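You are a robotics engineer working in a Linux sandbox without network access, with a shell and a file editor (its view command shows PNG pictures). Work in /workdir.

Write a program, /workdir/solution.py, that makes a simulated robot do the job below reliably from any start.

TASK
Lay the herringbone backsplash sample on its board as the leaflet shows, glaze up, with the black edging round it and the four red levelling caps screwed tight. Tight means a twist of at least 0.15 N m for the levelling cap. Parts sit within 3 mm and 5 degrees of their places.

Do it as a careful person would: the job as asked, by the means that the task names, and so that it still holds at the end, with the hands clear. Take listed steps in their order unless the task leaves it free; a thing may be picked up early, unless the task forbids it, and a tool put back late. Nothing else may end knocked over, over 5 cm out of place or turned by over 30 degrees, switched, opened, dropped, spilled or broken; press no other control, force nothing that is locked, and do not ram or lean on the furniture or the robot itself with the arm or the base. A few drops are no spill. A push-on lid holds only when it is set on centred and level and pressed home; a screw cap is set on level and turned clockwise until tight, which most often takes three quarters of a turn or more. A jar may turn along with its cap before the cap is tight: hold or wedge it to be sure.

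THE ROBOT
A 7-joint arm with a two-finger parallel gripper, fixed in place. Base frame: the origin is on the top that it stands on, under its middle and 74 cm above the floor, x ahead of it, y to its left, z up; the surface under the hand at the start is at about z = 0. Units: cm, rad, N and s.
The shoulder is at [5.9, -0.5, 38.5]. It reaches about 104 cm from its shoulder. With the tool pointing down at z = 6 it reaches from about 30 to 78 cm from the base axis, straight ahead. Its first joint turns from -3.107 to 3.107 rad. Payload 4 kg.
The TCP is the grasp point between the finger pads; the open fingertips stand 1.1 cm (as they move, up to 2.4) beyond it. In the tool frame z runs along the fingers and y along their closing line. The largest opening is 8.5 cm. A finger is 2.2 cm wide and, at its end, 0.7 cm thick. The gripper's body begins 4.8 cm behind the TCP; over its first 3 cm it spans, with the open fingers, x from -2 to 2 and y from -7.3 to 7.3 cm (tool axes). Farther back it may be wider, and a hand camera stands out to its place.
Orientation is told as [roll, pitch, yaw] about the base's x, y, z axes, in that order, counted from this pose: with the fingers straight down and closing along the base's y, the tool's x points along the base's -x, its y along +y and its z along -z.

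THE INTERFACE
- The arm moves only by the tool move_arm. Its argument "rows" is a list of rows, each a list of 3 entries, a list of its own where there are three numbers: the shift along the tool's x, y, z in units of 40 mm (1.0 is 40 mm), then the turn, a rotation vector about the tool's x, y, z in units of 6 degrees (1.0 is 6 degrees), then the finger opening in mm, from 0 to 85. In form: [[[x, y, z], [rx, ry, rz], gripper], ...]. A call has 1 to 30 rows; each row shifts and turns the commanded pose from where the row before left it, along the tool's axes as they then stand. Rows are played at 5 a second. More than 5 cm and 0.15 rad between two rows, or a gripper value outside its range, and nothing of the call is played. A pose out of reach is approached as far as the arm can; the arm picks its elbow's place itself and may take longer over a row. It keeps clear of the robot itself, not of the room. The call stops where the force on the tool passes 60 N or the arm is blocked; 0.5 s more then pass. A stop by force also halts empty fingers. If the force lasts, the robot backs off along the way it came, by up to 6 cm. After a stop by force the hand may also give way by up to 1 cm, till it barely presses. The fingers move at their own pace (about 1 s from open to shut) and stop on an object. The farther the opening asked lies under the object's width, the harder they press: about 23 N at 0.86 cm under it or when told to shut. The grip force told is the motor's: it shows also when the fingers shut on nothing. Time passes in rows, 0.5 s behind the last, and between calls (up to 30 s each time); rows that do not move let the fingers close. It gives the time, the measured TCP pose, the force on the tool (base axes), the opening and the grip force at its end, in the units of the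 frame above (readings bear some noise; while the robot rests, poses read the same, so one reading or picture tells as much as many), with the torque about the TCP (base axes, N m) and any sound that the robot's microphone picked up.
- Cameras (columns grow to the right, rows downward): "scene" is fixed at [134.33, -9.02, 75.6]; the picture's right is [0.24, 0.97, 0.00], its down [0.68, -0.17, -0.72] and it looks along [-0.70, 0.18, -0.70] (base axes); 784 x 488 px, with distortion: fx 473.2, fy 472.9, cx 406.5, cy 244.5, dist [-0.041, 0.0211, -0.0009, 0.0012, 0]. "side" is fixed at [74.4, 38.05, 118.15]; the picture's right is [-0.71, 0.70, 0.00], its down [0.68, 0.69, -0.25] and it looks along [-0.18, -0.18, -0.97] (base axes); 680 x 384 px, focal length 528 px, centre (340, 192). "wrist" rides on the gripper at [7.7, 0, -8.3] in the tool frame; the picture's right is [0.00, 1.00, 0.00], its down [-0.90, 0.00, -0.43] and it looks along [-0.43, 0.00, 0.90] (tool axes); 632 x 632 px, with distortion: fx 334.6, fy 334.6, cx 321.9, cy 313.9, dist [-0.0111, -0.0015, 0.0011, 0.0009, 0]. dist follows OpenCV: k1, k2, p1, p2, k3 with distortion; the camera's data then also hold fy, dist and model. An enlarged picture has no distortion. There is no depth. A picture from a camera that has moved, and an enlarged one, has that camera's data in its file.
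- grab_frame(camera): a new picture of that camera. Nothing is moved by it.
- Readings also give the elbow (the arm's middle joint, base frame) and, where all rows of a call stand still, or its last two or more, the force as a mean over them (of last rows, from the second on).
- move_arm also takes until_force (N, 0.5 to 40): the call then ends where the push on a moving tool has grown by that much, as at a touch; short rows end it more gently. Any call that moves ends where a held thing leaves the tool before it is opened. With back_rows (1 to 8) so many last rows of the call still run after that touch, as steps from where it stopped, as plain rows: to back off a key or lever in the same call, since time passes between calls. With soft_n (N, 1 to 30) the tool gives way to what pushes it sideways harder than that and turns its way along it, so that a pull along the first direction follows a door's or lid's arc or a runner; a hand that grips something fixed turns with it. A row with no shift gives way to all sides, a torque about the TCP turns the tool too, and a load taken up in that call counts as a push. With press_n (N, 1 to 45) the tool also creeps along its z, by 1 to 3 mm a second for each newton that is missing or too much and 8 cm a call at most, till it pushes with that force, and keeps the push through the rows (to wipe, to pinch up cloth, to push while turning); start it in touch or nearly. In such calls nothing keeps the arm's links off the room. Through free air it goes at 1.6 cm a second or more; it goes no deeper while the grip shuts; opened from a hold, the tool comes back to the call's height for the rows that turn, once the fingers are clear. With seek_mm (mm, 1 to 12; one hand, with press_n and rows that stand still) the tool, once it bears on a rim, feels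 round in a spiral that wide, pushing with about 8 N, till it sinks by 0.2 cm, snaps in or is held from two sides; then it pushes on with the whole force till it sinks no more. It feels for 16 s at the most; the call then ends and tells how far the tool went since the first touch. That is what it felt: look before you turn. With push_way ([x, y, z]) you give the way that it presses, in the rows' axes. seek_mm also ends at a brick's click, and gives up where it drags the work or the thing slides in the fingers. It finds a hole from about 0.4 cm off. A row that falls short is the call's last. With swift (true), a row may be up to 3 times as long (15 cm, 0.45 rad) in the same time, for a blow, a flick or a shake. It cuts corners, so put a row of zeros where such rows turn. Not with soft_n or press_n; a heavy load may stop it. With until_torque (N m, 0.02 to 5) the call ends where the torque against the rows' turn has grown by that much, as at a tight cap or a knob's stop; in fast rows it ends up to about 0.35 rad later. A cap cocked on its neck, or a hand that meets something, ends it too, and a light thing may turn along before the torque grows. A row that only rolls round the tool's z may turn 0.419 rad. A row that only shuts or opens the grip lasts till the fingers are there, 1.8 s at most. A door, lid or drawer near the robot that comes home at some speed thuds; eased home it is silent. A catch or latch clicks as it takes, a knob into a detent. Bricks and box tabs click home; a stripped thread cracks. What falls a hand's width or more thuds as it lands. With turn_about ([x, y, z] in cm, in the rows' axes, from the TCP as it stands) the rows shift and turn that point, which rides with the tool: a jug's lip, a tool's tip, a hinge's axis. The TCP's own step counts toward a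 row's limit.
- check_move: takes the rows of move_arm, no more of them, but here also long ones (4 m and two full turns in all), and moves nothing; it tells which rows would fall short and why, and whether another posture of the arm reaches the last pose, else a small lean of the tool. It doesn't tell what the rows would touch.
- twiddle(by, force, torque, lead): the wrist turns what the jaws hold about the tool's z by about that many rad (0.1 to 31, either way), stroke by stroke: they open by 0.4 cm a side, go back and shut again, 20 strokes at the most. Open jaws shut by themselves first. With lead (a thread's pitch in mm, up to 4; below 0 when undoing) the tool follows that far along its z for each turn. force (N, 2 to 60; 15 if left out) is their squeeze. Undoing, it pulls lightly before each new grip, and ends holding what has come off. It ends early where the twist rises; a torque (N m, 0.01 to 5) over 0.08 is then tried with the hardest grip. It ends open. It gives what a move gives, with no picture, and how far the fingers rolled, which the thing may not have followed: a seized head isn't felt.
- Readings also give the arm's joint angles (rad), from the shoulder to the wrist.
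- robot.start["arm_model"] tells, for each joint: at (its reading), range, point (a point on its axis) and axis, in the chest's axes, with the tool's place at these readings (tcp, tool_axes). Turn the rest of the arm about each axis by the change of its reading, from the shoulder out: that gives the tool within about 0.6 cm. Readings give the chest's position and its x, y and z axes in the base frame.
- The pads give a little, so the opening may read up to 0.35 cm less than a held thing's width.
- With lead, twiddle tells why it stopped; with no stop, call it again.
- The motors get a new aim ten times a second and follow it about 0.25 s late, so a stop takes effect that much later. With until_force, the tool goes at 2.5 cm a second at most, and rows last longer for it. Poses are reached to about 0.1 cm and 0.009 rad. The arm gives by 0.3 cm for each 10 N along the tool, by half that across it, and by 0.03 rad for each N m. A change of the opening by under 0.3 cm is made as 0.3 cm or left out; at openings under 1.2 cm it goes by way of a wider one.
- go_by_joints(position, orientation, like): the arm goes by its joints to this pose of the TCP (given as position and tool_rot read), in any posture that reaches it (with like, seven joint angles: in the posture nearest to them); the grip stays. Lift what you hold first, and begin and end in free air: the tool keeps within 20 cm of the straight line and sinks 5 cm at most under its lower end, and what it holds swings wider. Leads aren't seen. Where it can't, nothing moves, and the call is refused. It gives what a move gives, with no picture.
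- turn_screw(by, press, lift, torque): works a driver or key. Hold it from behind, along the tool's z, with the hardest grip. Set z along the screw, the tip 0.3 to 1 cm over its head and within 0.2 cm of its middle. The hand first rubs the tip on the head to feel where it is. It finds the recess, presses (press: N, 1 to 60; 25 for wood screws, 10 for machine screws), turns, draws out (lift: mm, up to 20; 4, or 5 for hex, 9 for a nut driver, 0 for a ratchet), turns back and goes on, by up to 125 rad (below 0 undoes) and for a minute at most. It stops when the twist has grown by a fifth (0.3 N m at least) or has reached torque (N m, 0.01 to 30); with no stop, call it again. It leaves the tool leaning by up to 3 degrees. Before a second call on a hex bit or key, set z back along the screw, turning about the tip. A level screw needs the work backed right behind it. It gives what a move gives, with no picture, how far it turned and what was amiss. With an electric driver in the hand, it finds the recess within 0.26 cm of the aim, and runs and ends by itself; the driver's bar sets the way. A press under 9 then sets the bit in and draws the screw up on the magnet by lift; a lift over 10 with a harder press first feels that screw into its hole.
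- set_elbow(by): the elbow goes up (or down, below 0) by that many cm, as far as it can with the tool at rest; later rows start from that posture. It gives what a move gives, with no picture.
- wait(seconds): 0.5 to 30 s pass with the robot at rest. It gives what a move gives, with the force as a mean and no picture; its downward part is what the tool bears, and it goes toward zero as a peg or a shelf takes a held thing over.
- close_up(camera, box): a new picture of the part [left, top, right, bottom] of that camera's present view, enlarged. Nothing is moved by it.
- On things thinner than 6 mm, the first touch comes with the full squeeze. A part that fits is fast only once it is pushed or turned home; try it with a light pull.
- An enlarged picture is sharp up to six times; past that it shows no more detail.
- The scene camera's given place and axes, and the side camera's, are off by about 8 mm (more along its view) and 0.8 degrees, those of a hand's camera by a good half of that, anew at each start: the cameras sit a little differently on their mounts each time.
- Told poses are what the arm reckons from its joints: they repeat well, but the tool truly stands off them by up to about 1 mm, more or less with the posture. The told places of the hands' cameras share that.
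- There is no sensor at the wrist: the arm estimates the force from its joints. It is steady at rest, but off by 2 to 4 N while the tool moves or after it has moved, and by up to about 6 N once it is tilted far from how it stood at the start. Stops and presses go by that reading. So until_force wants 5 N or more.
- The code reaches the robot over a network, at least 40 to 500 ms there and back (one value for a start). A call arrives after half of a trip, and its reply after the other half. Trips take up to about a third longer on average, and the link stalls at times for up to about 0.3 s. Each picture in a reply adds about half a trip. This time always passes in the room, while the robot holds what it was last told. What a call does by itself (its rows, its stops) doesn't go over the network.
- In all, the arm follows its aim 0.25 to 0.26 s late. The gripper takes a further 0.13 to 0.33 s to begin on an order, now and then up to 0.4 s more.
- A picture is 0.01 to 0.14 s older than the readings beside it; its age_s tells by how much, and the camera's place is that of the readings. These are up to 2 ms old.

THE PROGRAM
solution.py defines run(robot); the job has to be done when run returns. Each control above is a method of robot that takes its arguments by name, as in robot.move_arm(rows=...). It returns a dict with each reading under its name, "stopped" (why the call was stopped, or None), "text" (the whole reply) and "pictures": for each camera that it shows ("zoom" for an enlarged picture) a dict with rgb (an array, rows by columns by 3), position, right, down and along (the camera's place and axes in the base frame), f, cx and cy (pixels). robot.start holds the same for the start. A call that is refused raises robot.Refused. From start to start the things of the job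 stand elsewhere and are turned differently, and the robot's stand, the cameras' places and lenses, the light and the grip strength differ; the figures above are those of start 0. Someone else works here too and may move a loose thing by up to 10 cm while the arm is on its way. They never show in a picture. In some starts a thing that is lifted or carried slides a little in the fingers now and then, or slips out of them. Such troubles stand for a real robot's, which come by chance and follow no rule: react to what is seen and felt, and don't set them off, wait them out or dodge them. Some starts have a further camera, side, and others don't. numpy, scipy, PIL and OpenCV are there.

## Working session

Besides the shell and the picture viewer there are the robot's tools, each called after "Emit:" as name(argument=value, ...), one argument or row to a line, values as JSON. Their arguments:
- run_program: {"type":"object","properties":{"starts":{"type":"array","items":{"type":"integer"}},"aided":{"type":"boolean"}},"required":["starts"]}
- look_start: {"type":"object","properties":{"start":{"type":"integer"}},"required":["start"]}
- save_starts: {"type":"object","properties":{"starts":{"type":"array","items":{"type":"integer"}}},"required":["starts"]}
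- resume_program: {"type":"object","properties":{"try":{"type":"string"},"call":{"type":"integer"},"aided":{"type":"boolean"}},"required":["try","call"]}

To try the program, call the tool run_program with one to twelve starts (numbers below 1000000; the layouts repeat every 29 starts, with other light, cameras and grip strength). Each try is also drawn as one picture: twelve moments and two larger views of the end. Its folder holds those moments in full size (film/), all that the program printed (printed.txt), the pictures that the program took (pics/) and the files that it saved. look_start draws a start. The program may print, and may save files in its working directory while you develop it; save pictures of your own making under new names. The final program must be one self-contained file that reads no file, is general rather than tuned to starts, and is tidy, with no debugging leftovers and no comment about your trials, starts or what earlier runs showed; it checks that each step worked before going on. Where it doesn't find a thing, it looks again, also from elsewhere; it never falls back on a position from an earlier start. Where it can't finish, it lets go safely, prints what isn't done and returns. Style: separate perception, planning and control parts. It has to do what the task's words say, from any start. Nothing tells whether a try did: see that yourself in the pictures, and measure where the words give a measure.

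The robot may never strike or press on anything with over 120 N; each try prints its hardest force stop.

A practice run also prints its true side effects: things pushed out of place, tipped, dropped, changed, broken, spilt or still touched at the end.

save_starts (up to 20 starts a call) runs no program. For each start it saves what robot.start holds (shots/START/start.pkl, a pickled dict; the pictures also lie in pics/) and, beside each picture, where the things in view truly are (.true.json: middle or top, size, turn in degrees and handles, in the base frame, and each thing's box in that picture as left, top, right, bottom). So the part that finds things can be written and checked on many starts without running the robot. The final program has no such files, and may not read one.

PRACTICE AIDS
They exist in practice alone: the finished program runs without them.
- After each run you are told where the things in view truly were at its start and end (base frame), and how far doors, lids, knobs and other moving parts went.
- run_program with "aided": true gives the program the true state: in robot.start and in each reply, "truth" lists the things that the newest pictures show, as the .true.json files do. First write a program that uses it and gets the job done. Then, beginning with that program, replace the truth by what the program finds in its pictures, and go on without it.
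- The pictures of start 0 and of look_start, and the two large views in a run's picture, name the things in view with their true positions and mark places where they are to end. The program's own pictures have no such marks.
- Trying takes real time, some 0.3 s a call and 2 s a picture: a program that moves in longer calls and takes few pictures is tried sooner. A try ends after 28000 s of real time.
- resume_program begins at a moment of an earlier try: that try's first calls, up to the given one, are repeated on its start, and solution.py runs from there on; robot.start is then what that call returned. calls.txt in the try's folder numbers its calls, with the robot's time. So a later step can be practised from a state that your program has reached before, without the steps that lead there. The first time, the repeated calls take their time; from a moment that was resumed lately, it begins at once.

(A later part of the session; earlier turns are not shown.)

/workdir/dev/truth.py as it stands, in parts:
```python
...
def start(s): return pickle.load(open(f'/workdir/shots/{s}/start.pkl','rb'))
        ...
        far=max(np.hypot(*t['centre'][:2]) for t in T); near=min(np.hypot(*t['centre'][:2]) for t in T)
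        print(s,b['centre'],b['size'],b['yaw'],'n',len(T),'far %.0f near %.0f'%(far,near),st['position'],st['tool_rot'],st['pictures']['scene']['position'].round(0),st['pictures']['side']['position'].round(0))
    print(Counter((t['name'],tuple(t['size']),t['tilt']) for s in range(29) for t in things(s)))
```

View /workdir/runs/003_start0/pics/003_zoom.png

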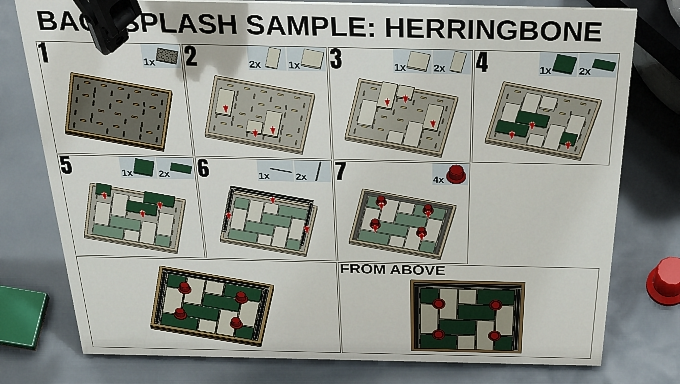

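View /workdir/runs/003_start0/film.png

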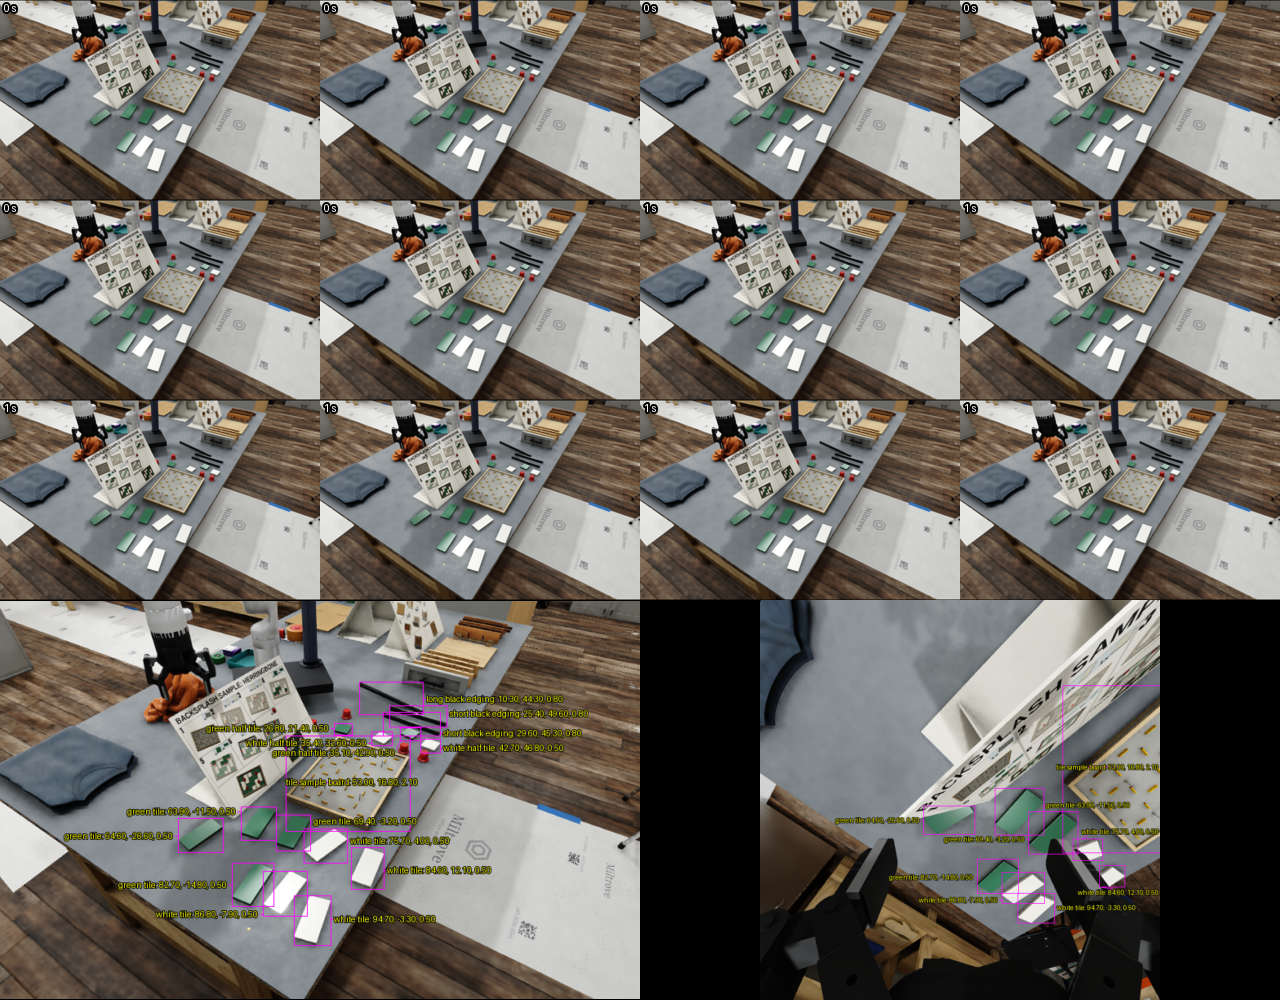

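```bash
cd /workdir; cat > solution.py <<'E'
import numpy as np, cv2
def run(robot):
    for box in ([200,10,313,74],[295,10,408,74],[205,50,318,114],[295,55,408,119],[268,136,348,200],[345,136,425,200],[268,195,348,259],[345,195,425,259],[400,80,513,144],[460,150,573,214]):
        r=robot.close_up(camera='side',box=box)
E
```

```text
(no output)
```

Emit:
run_program(
  starts=[0],
)

```text
start 0: the program ran to its end; ended at 5 s after 10 calls; force stops 0; side effects: none; picture: runs/004_start0/film.png
truly, at the start (base frame, cm): tile sample board middle [53.0, 16.8, 2.1], turned 139.0 degrees; white half tile middle [42.7, 46.8, 0.5], turned -48.0 degrees; white tile middle [84.6, 12.1, 0.5], turned -37.0 degrees; white tile middle [94.7, -3.3, 0.5], turned -30.0 degrees; white tile middle [75.7, 4.0, 0.5], turned 119.0 degrees; white tile middle [86.8, -7.9, 0.5], turned 136.0 degrees; white half tile middle [35.4, 32.6, 0.5], turned -53.0 degrees; green tile middle [69.4, -3.2, 0.5], turned 145.0 degrees; green half tile middle [35.1, 42.9, 0.5], turned -54.0 degrees; green tile middle [82.7, -14.8, 0.5], turned 143.0 degrees; green tile middle [63.9, -11.5, 0.5], turned 145.0 degrees; green half tile middle [26.8, 21.4, 0.5], turned 145.0 degrees; green tile middle [64.6, -26.6, 0.5], turned 125.0 degrees; short black edging middle [29.6, 45.3, 0.8], turned 132.0 degrees; short black edging middle [25.4, 49.6, 0.8], turned 135.0 degrees; long black edging middle [10.3, 44.3, 0.8], turned -58.0 degrees
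truly, at the end (base frame, cm): tile sample board middle [53.0, 16.8, 2.1], turned 139.0 degrees; white half tile middle [42.7, 46.8, 0.5], turned -48.0 degrees; white tile middle [84.6, 12.1, 0.5], turned -37.0 degrees; white tile middle [94.7, -3.3, 0.5], turned -30.0 degrees; white tile middle [75.7, 4.0, 0.5], turned 119.0 degrees; white tile middle [86.8, -7.9, 0.5], turned 136.0 degrees; white half tile middle [35.4, 32.6, 0.5], turned -53.0 degrees; green tile middle [69.4, -3.2, 0.5], turned 145.0 degrees; green half tile middle [35.1, 42.9, 0.5], turned -54.0 degrees; green tile middle [82.7, -14.8, 0.5], turned 143.0 degrees; green tile middle [63.9, -11.5, 0.5], turned 145.0 degrees; green half tile middle [26.8, 21.4, 0.5], turned 145.0 degrees; green tile middle [64.6, -26.6, 0.5], turned 125.0 degrees; short black edging middle [29.6, 45.3, 0.8], turned 132.0 degrees; short black edging middle [25.4, 49.6, 0.8], turned 135.0 degrees; long black edging middle [10.3, 44.3, 0.8], turned -58.0 degrees
```

```bash
cd /workdir; cat > dev/mont.py <<'E'
import sys,cv2,numpy as np
def mont(files,out,cols=2,w=None):
    ims=[cv2.imread(f) if isinstance(f,str) else f for f in files]
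    if w: ims=[cv2.resize(i,(w,int(i.shape[0]*w/i.shape[1])),interpolation=cv2.INTER_AREA if w<i.shape[1] else cv2.INTER_CUBIC) for i in ims]
    H=max(i.shape[0] for i in ims);W=max(i.shape[1] for i in ims)
    rows=(len(ims)+cols-1)//cols
    o=np.zeros((rows*H,cols*W,3),np.uint8)
    for k,i in enumerate(ims): o[k//cols*H:k//cols*H+i.shape[0],k%cols*W:k%cols*W+i.shape[1]]=i
    cv2.imwrite(out,o)
if __name__=='__main__':
    mont(sys.argv[4:],sys.argv[1],int(sys.argv[2]),int(sys.argv[3]) or None)
E
python3 dev/mont.py dev/m1.png 2 0 runs/004_start0/pics/00[1-4]_zoom.png; python3 dev/mont.py dev/m2.png 2 0 runs/004_start0/pics/00[5-9]_zoom.png runs/004_start0/pics/010_zoom.png
```

```text
(no output)
```

View /workdir/dev/m1.png

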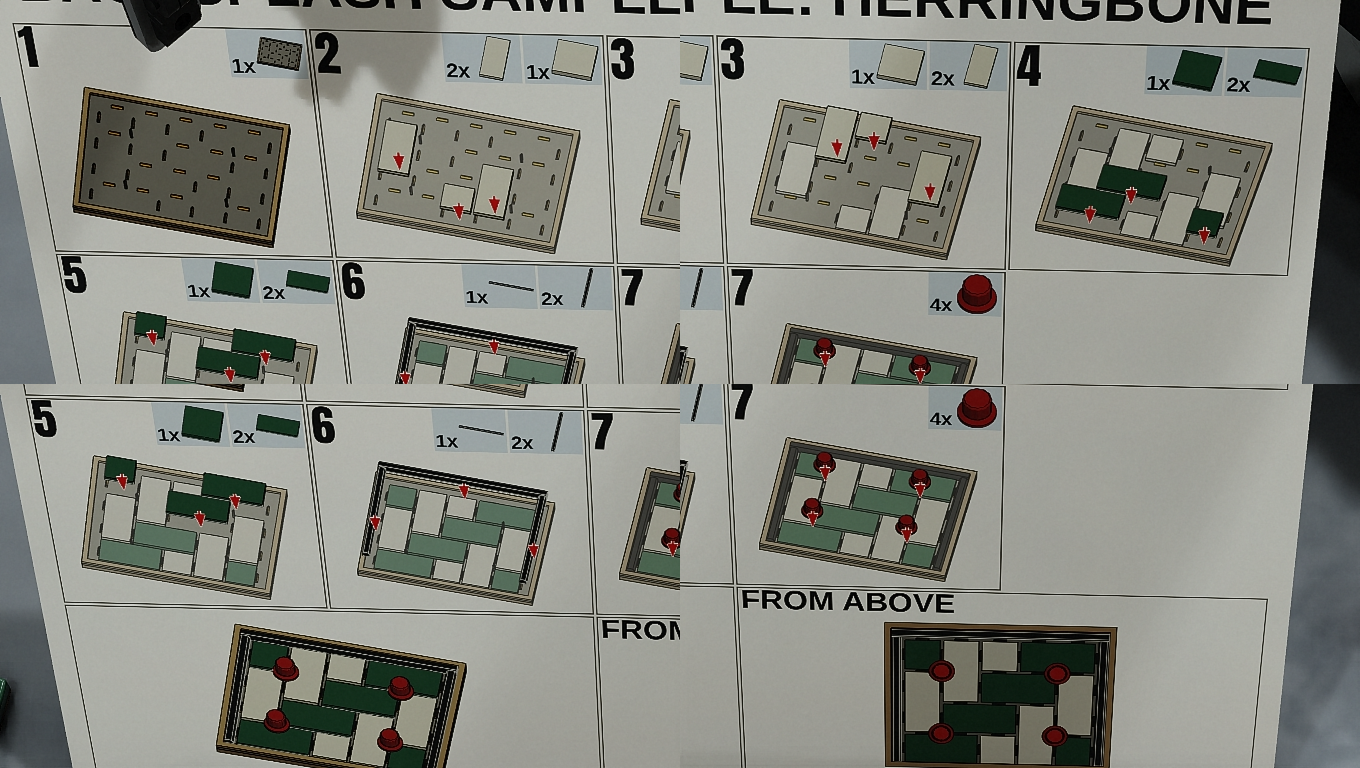

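View /workdir/dev/m2.png

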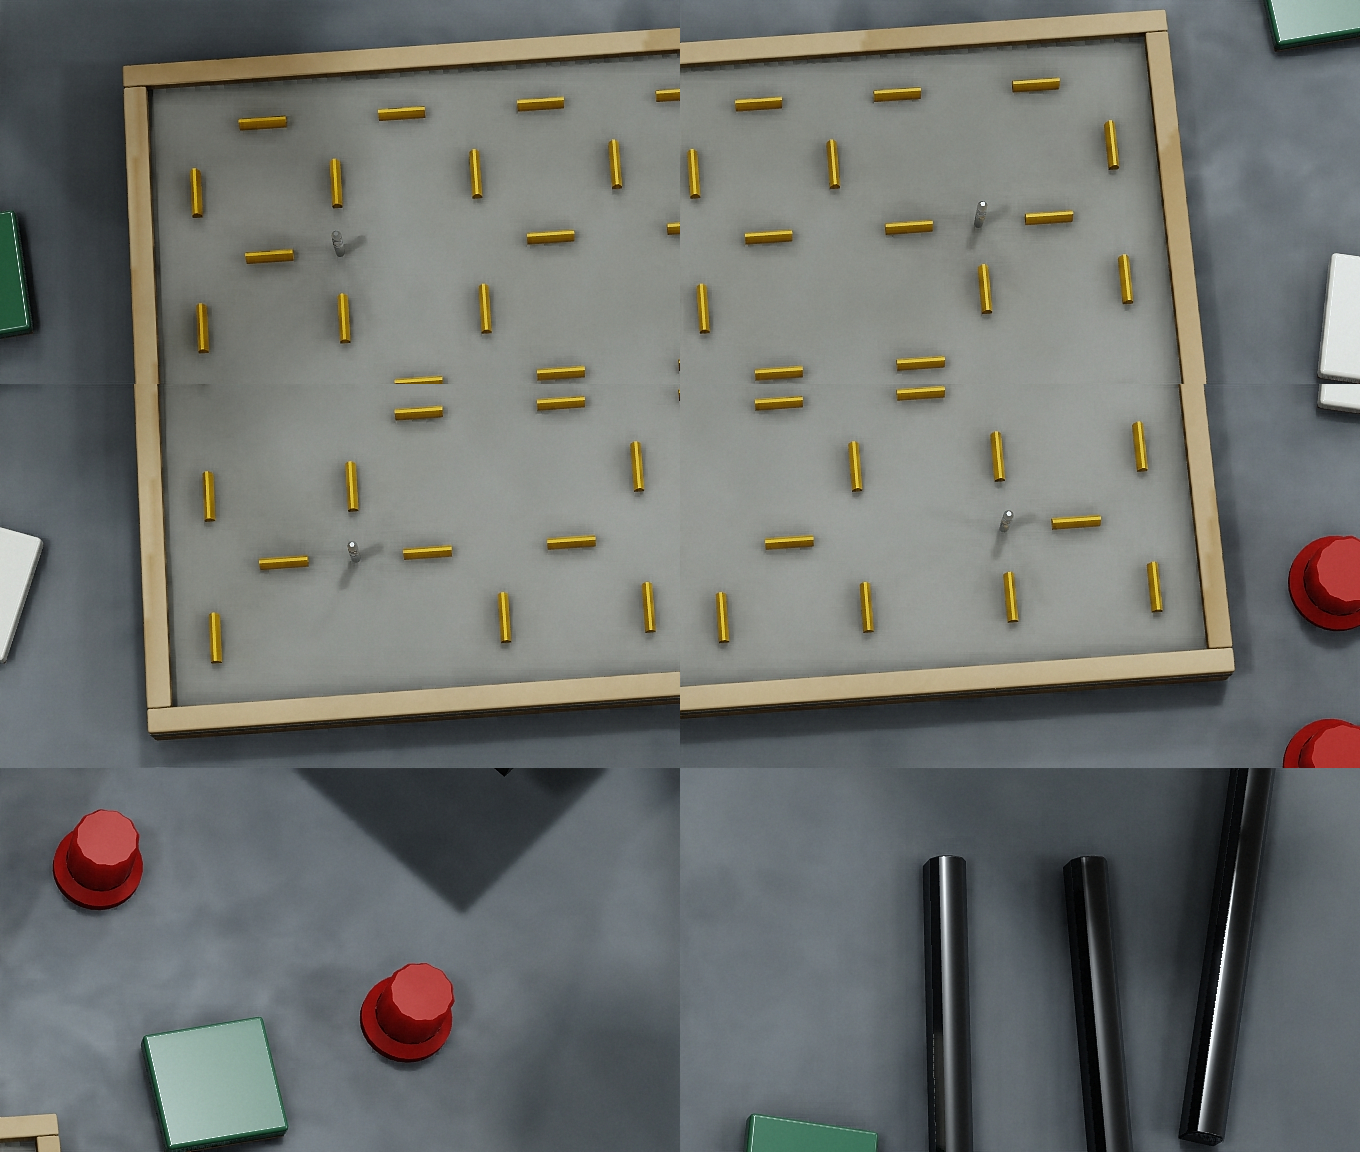

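```bash
cd /workdir; cat > dev/geo.py <<'E'
import numpy as np, cv2
def project(p,P):
    P=np.asarray(P,float); d=P-np.asarray(p['position'])
    z=d@np.asarray(p['along']); x=d@np.asarray(p['right'])/z; y=d@np.asarray(p['down'])/z
    if p.get('dist') is not None:
        k1,k2,p1,p2,k3=p['dist']; r2=x*x+y*y; k=1+k1*r2+k2*r2*r2+k3*r2**3
        x,y=x*k+2*p1*x*y+p2*(r2+2*x*x), y*k+p1*(r2+2*y*y)+2*p2*x*y
    return np.stack([p['f']*x+p['cx'],p.get('fy',p['f'])*y+p['cy']],-1),z
def rect(p,o,ux,uy,w,h,res):
    X,Y=np.meshgrid((np.arange(int(w*res))+.5)/res-w/2,(np.arange(int(h*res))+.5)/res-h/2)
    P=np.asarray(o)+X[...,None]*np.asarray(ux)+Y[...,None]*np.asarray(uy)
    uv,z=project(p,P); uv[z<=0]=-1e4
    return cv2.remap(p['rgb'],uv[...,0].astype('f4')-.5,uv[...,1].astype('f4')-.5,cv2.INTER_CUBIC)
def load(fn):
    import json
    p=json.load(open(fn[:-4]+'.json')); p['rgb']=cv2.imread(fn)[...,::-1].copy()
    for k in ('position','right','down','along'): p[k]=np.array(p[k])
    return p
E
python3 - <<'E'
import sys; sys.path.insert(0,'dev')
from geo import *; from truth import *; from mont import mont
ims=[]
for s in range(29):
    st=start(s); p=st['pictures']['side']
    im=rect(p,[45,5,0.5],[0,1,0],[1,0,0],170,125,3)[...,::-1].copy()
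    f=lambda x,y:(int((y-5+85)*3),int((x-45+62.5)*3))
    cv2.circle(im,f(6,0),int(73*3),(0,255,255),1); cv2.circle(im,f(6,0),5,(0,255,255),-1)
    cv2.putText(im,str(s),(10,30),0,1,(0,0,255),2); ims.append(im)
mont(ims[:15],'dev/m1.png',3); mont(ims[15:],'dev/m2.png',3)
E
```

```text
(no output)
```

View /workdir/dev/m1.png

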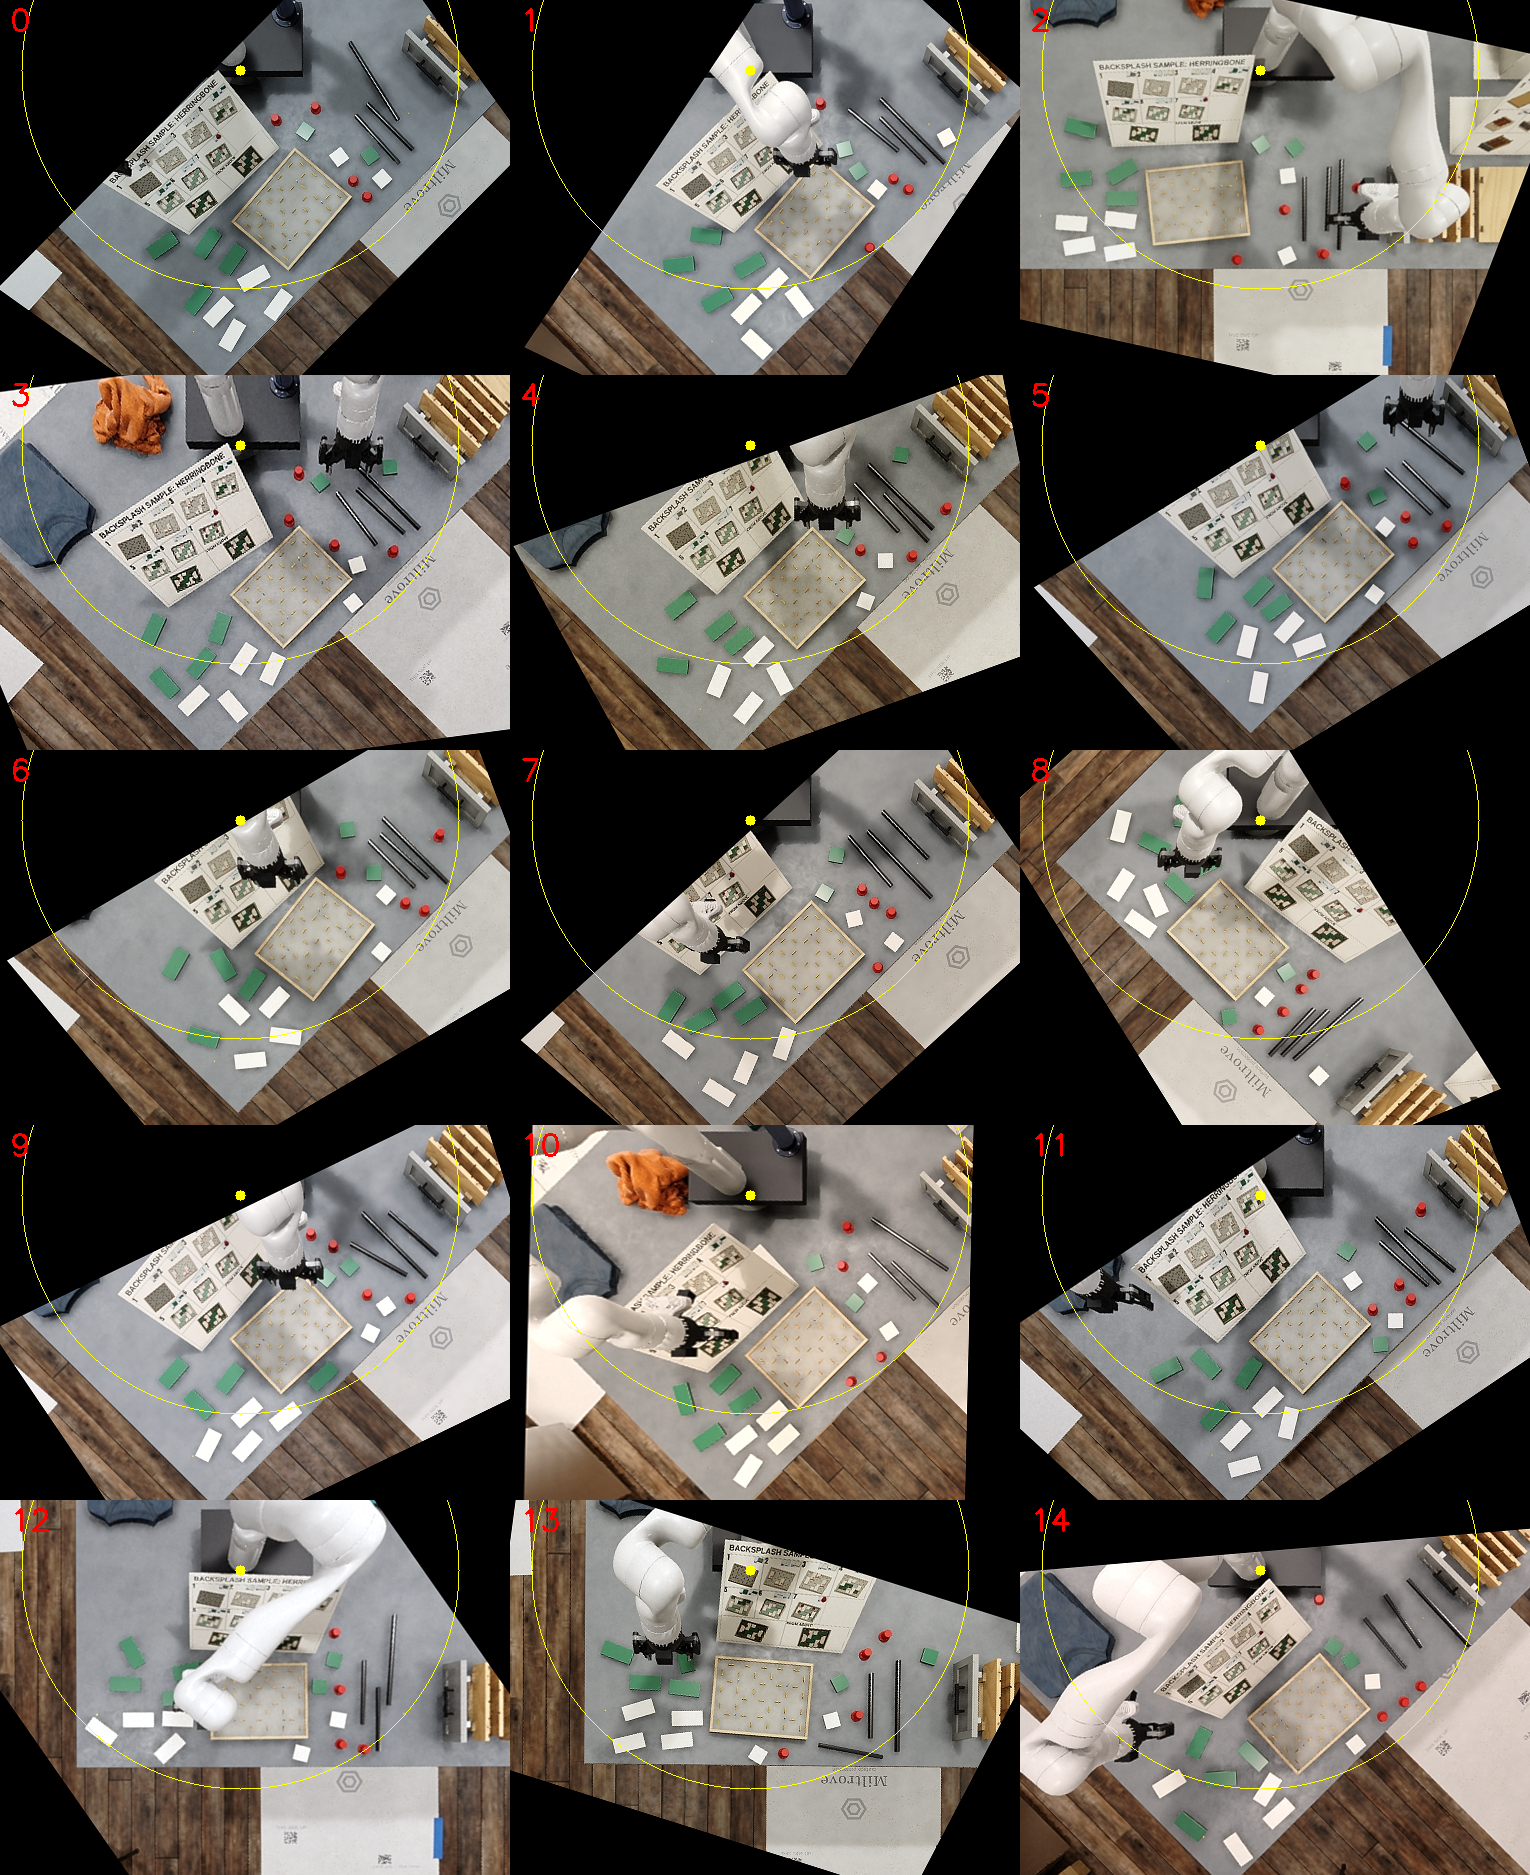

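View /workdir/dev/m2.png

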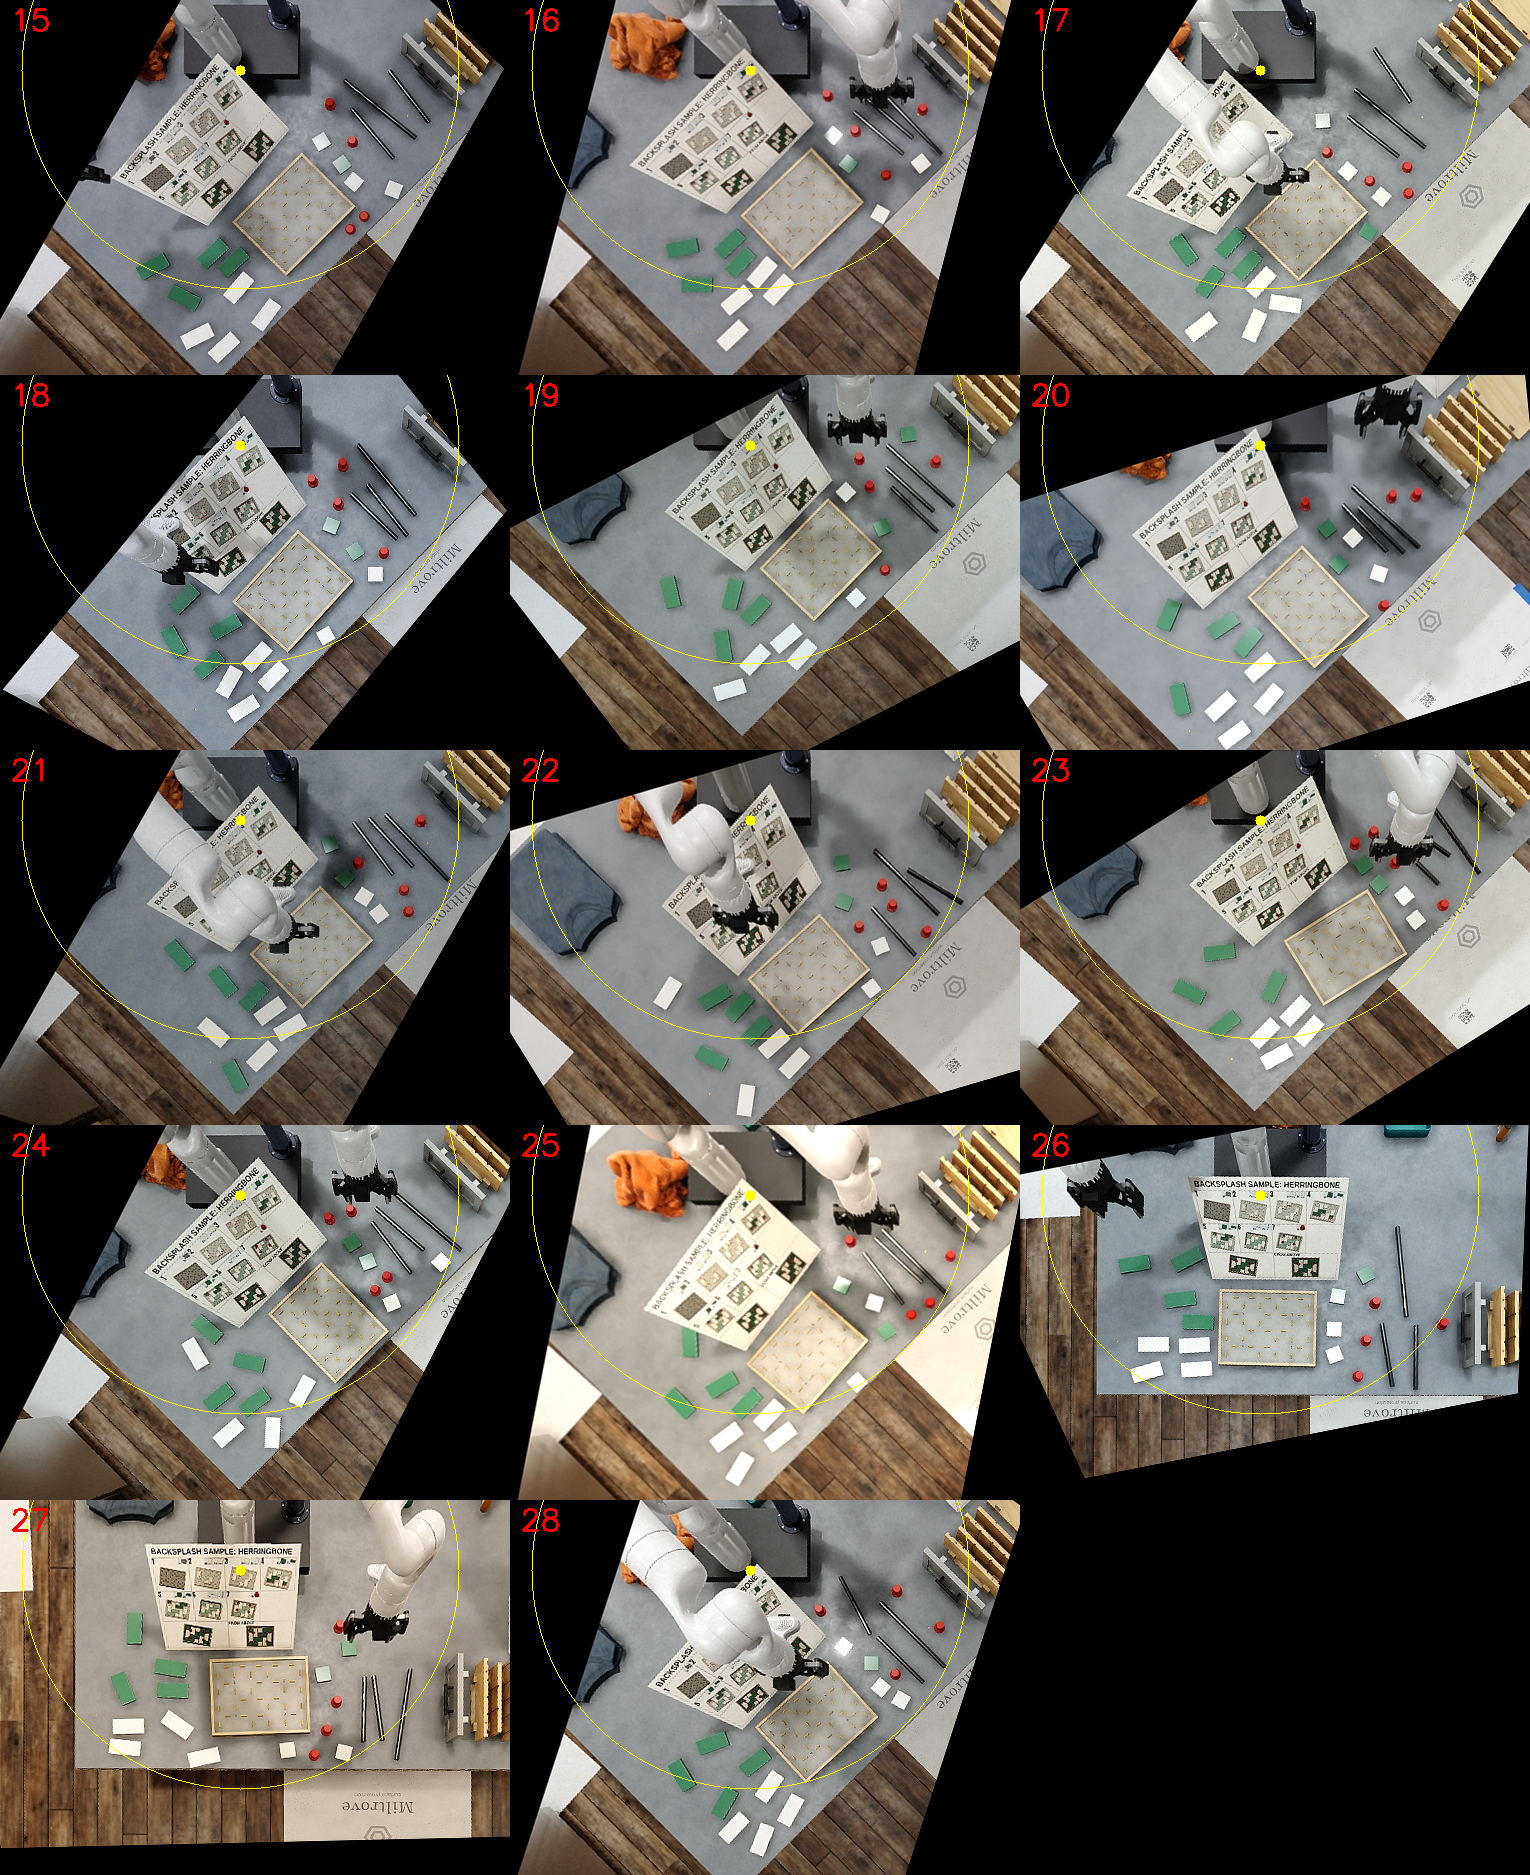

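```bash
cd /workdir; cat > dev/base.py <<'E'
import numpy as np, cv2, time, pickle
from scipy.spatial.transform import Rotation as Rot
R0=np.diag([-1.,1,-1])
def rot_of(rpy): return Rot.from_euler('xyz',rpy).as_matrix()@R0
def rpy_of(R): return Rot.from_matrix(R@R0).as_euler('xyz')
def tool(h,tilt=0.):
    x=np.array([np.cos(h),np.sin(h),0]); z=np.array([0,0,-1.]); y=np.cross(z,x)
    return np.column_stack([x*np.cos(tilt)-z*np.sin(tilt),y,z*np.cos(tilt)+x*np.sin(tilt)])
class A:
    def __init__(s,robot):
        s.r=robot; s.last=robot.start; s.grip=85; s.log=[]
    @property
    def p(s): return np.array(s.last['position'])
    @property
    def R(s): return rot_of(s.last['tool_rot'])
    def call(s,name,**k):
        t=time.time(); r=getattr(s.r,name)(**k)
        if 'position' in r: s.last=r
        print(name,'%.1fs'%(time.time()-t),'t',r.get('time'),r.get('position'),r.get('tool_rot'),'F',r.get('contact_force'),'M',r.get('moment'),'w',r.get('gripper_width'),r.get('gripper_force'),'q',r.get('joint angles'),r.get('stopped'),list(r.get('pictures',{})),flush=True)
        return r
    def rows(s,p,R,grip,step=3.,ang=.12):
        p0,Ra=s.p,s.R; rv=Rot.from_matrix(Ra.T@R).as_rotvec()
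        n=int(max(1,np.ceil(np.linalg.norm(p-p0)/step),np.ceil(np.linalg.norm(rv)/ang)))
        out=[]
        for i in range(n):
            Ri=Ra@Rot.from_rotvec(rv*i/n).as_matrix()
            out.append([(Ri.T@(p-p0)/n/4).tolist(),(rv/n/np.radians(6)).tolist(),grip])
        return out
    def go(s,p,R=None,grip=None,step=3.,ang=.12,**k):
        if grip is not None: s.grip=grip
        rows=s.rows(np.array(p,float),s.R if R is None else R,s.grip,step,ang)
        for i in range(0,len(rows),30): r=s.call('move_arm',rows=rows[i:i+30],**k)
        return r
    def hand(s,g):
        s.grip=g; return s.call('move_arm',rows=[[[0,0,0],[0,0,0],g]])
    def joints(s,p,R,like=None):
        p=np.array(p,float)
        if like is None:
            az=np.arctan2(p[1],p[0]-6); h=np.arctan2(R[1,0],R[0,0]); d=(h-az+np.pi)%(2*np.pi)-np.pi
            like=[az,.6,0,1.4,0,1.1,d]
        return s.call('go_by_joints',position=p.tolist(),orientation=rpy_of(R).tolist(),like=[float(x) for x in like])
E
cat dev/base.py > solution.py; cat >> solution.py <<'E'
import os
def run(robot):
    print(os.getcwd(),os.listdir('.'),os.path.exists('/workdir/dev/base.py'),[m for m in dir(robot) if m[0]!='_'])
    a=A(robot)
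    r=a.go(a.p+[0,0,10]); print(r['text'])
    az=np.radians(20)
    r=a.joints([52,17,42],tool(az,.45)); print(r['text'])
    r=a.call('grab_frame',camera='wrist'); print(r['text'])
    r=a.call('check_move',rows=a.rows(np.array([100,0,3.]),tool(0,.5),85,step=20,ang=1)); print(r['text'])
    a.go([50,15,18],tool(np.radians(49)))
    a.go([50,15,18],tool(np.radians(49)))
    a.call('close_up',camera='wrist',box=[158,0,474,316])
    a.go([50,15,18],tool(np.radians(-41)))
    a.go([52,15,14],tool(np.radians(139)))
    a.go([55,-19,34],tool(np.radians(-20)))
E
```

```text
(no output)
```

```bash
cd /workdir; python3 - <<'E'
s=open('solution.py').read()
s=s.replace("    a.go([55,-19,34],tool(np.radians(-20)))\n","""    a.go([62,8,16],tool(np.radians(0)))
    a.go([72,-18,10],tool(np.radians(-45)))
    for g in (0,14,25,49,62):
        a.go([72,-18,3.2],grip=g); a.hand(g)
        r=a.go([72,-18,0.5],step=.15,until_force=6); print(r['text'])
        a.call('wait',seconds=.5)
""")
open('solution.py','w').write(s)
E
```

```text
(no output)
```

Emit:
run_program(
  starts=[0],
)

```text
start 0: the program ran to its end; ended at 67 s after 31 calls; force stops 0; side effects: none; picture: runs/005_start0/film.png
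truly, at the start (base frame, cm): tile sample board middle [53.0, 16.8, 2.1], turned 139.0 degrees; white half tile middle [42.7, 46.8, 0.5], turned -48.0 degrees; white tile middle [84.6, 12.1, 0.5], turned -37.0 degrees; white tile middle [94.7, -3.3, 0.5], turned -30.0 degrees; white tile middle [75.7, 4.0, 0.5], turned 119.0 degrees; white tile middle [86.8, -7.9, 0.5], turned 136.0 degrees; white half tile middle [35.4, 32.6, 0.5], turned -53.0 degrees; green tile middle [69.4, -3.2, 0.5], turned 145.0 degrees; green half tile middle [35.1, 42.9, 0.5], turned -54.0 degrees; green tile middle [82.7, -14.8, 0.5], turned 143.0 degrees; green tile middle [63.9, -11.5, 0.5], turned 145.0 degrees; green half tile middle [26.8, 21.4, 0.5], turned 145.0 degrees; green tile middle [64.6, -26.6, 0.5], turned 125.0 degrees; short black edging middle [29.6, 45.3, 0.8], turned 132.0 degrees; short black edging middle [25.4, 49.6, 0.8], turned 135.0 degrees; long black edging middle [10.3, 44.3, 0.8], turned -58.0 degrees
truly, at the end (base frame, cm): tile sample board middle [53.0, 16.8, 2.1], turned 139.0 degrees; white half tile middle [42.7, 46.8, 0.5], turned -48.0 degrees; white tile middle [84.6, 12.1, 0.5], turned -37.0 degrees; white tile middle [94.7, -3.3, 0.5], turned -30.0 degrees; white tile middle [75.7, 4.0, 0.5], turned 119.0 degrees; white tile middle [86.8, -7.9, 0.5], turned 136.0 degrees; white half tile middle [35.4, 32.6, 0.5], turned -53.0 degrees; green tile middle [69.4, -3.2, 0.5], turned 145.0 degrees; green half tile middle [35.1, 42.9, 0.5], turned -54.0 degrees; green tile middle [82.7, -14.8, 0.5], turned 143.0 degrees; green tile middle [63.9, -11.5, 0.5], turned 145.0 degrees; green half tile middle [26.8, 21.4, 0.5], turned 145.0 degrees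; green tile middle [64.6, -26.6, 0.5], turned 125.0 degrees; short black edging middle [29.6, 45.3, 0.8], turned 132.0 degrees; short black edging middle [25.4, 49.6, 0.8], turned 135.0 degrees; long black edging middle [10.3, 44.3, 0.8], turned -58.0 degrees
e_arm 1.6s t 58.1 [72.05, -18.02, 2.09] [-0.003, 0.0, 2.353] F [-0.3, 1.4, 0.4] M [-0.3, 0.13, 0.25] w 4.93 0.5 q [0.075, 1.623, 1.532, 0.77, -1.583, 1.508, -0.093] stopped in row 11: the force on the tool changed by as much as was asked; the commanded pose now lies on the row's line, as far along as the tool got []
time: 58.1
position: [72.05, -18.02, 2.09]
tool_rot: [-0.003, 0.0, 2.353]
contact_force: [-0.3, 1.4, 0.4]
moment: [-0.3, 0.13, 0.25]
gripper_width: 4.93
gripper_force: 0.5
joint angles: [0.075, 1.623, 1.532, 0.77, -1.583, 1.508, -0.093]
elbow: [47.98, 1.99, 35.7]
joints allow a turn about the tool's z of: [2.967, -3.142]
chest position: [-0.02, 0.0, 38.48]
chest axes: [[1.0, 0.0, 0.0], [0.0, 1.0, 0.0], [0.0, 0.0, 1.0]]
stopped in row 11: the force on the tool changed by as much as was asked; the commanded pose now lies on the row's line, as far along as the tool got
wait 1.0s t 59.5 [72.06, -18.02, 2.09] [-0.003, 0.0, 2.353] F [-0.1, 1.4, 0.1] M [-0.3, 0.13, 0.26] w 4.93 0.2 q [0.075, 1.621, 1.532, 0.77, -1.583, 1.508, -0.093] None []
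move_arm 0.8s t 61.0 [71.91, -18.01, 3.23] [-0.003, 0.0, 2.353] F [-0.5, -0.6, -1.4] M [0.05, -0.1, -0.04] w 6.21 0.0 q [0.08, 1.604, 1.531, 0.787, -1.571, 1.52, -0.082] None []
move_arm 0.6s t 62.1 [71.91, -18.01, 3.22] [-0.003, 0.0, 2.353] F [-0.4, -0.6, -1.3] M [0.07, -0.08, -0.04] w 6.21 0.1 q [0.08, 1.604, 1.531, 0.787, -1.571, 1.52, -0.082] None []
move_arm 2.0s t 65.7 [71.97, -17.98, 1.83] [-0.002, -0.002, 2.351] F [-1.8, 0.0, 1.1] M [-0.07, -0.1, -0.02] w 6.24 0.1 q [0.077, 1.62, 1.515, 0.775, -1.567, 1.497, -0.091] stopped in row 14: the force on the tool changed by as much as was asked; the commanded pose now lies on the row's line, as far along as the tool got []
time: 65.7
position: [71.97, -17.98, 1.83]
tool_rot: [-0.002, -0.002, 2.351]
contact_force: [-1.8, 0.0, 1.1]
moment: [-0.07, -0.1, -0.02]
gripper_width: 6.24
gripper_force: 0.1
joint angles: [0.077, 1.62, 1.515, 0.775, -1.567, 1.497, -0.091]
elbow: [47.99, 2.09, 35.81]
joints allow a turn about the tool's z of: [2.967, -3.142]
chest position: [-0.02, 0.0, 38.48]
chest axes: [[1.0, 0.0, 0.0], [0.0, 1.0, 0.0], [0.0, 0.0, 1.0]]
stopped in row 14: the force on the tool changed by as much as was asked; the commanded pose now lies on the row's line, as far along as the tool got
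wait 1.1s t 67.0 [71.98, -17.99, 1.83] [-0.004, 0.0, 2.353] F [-1.7, -0.2, 0.9] M [-0.05, -0.11, 0.01] w 6.24 0.5 q [0.077, 1.62, 1.515, 0.775, -1.567, 1.496, -0.089] None []
```

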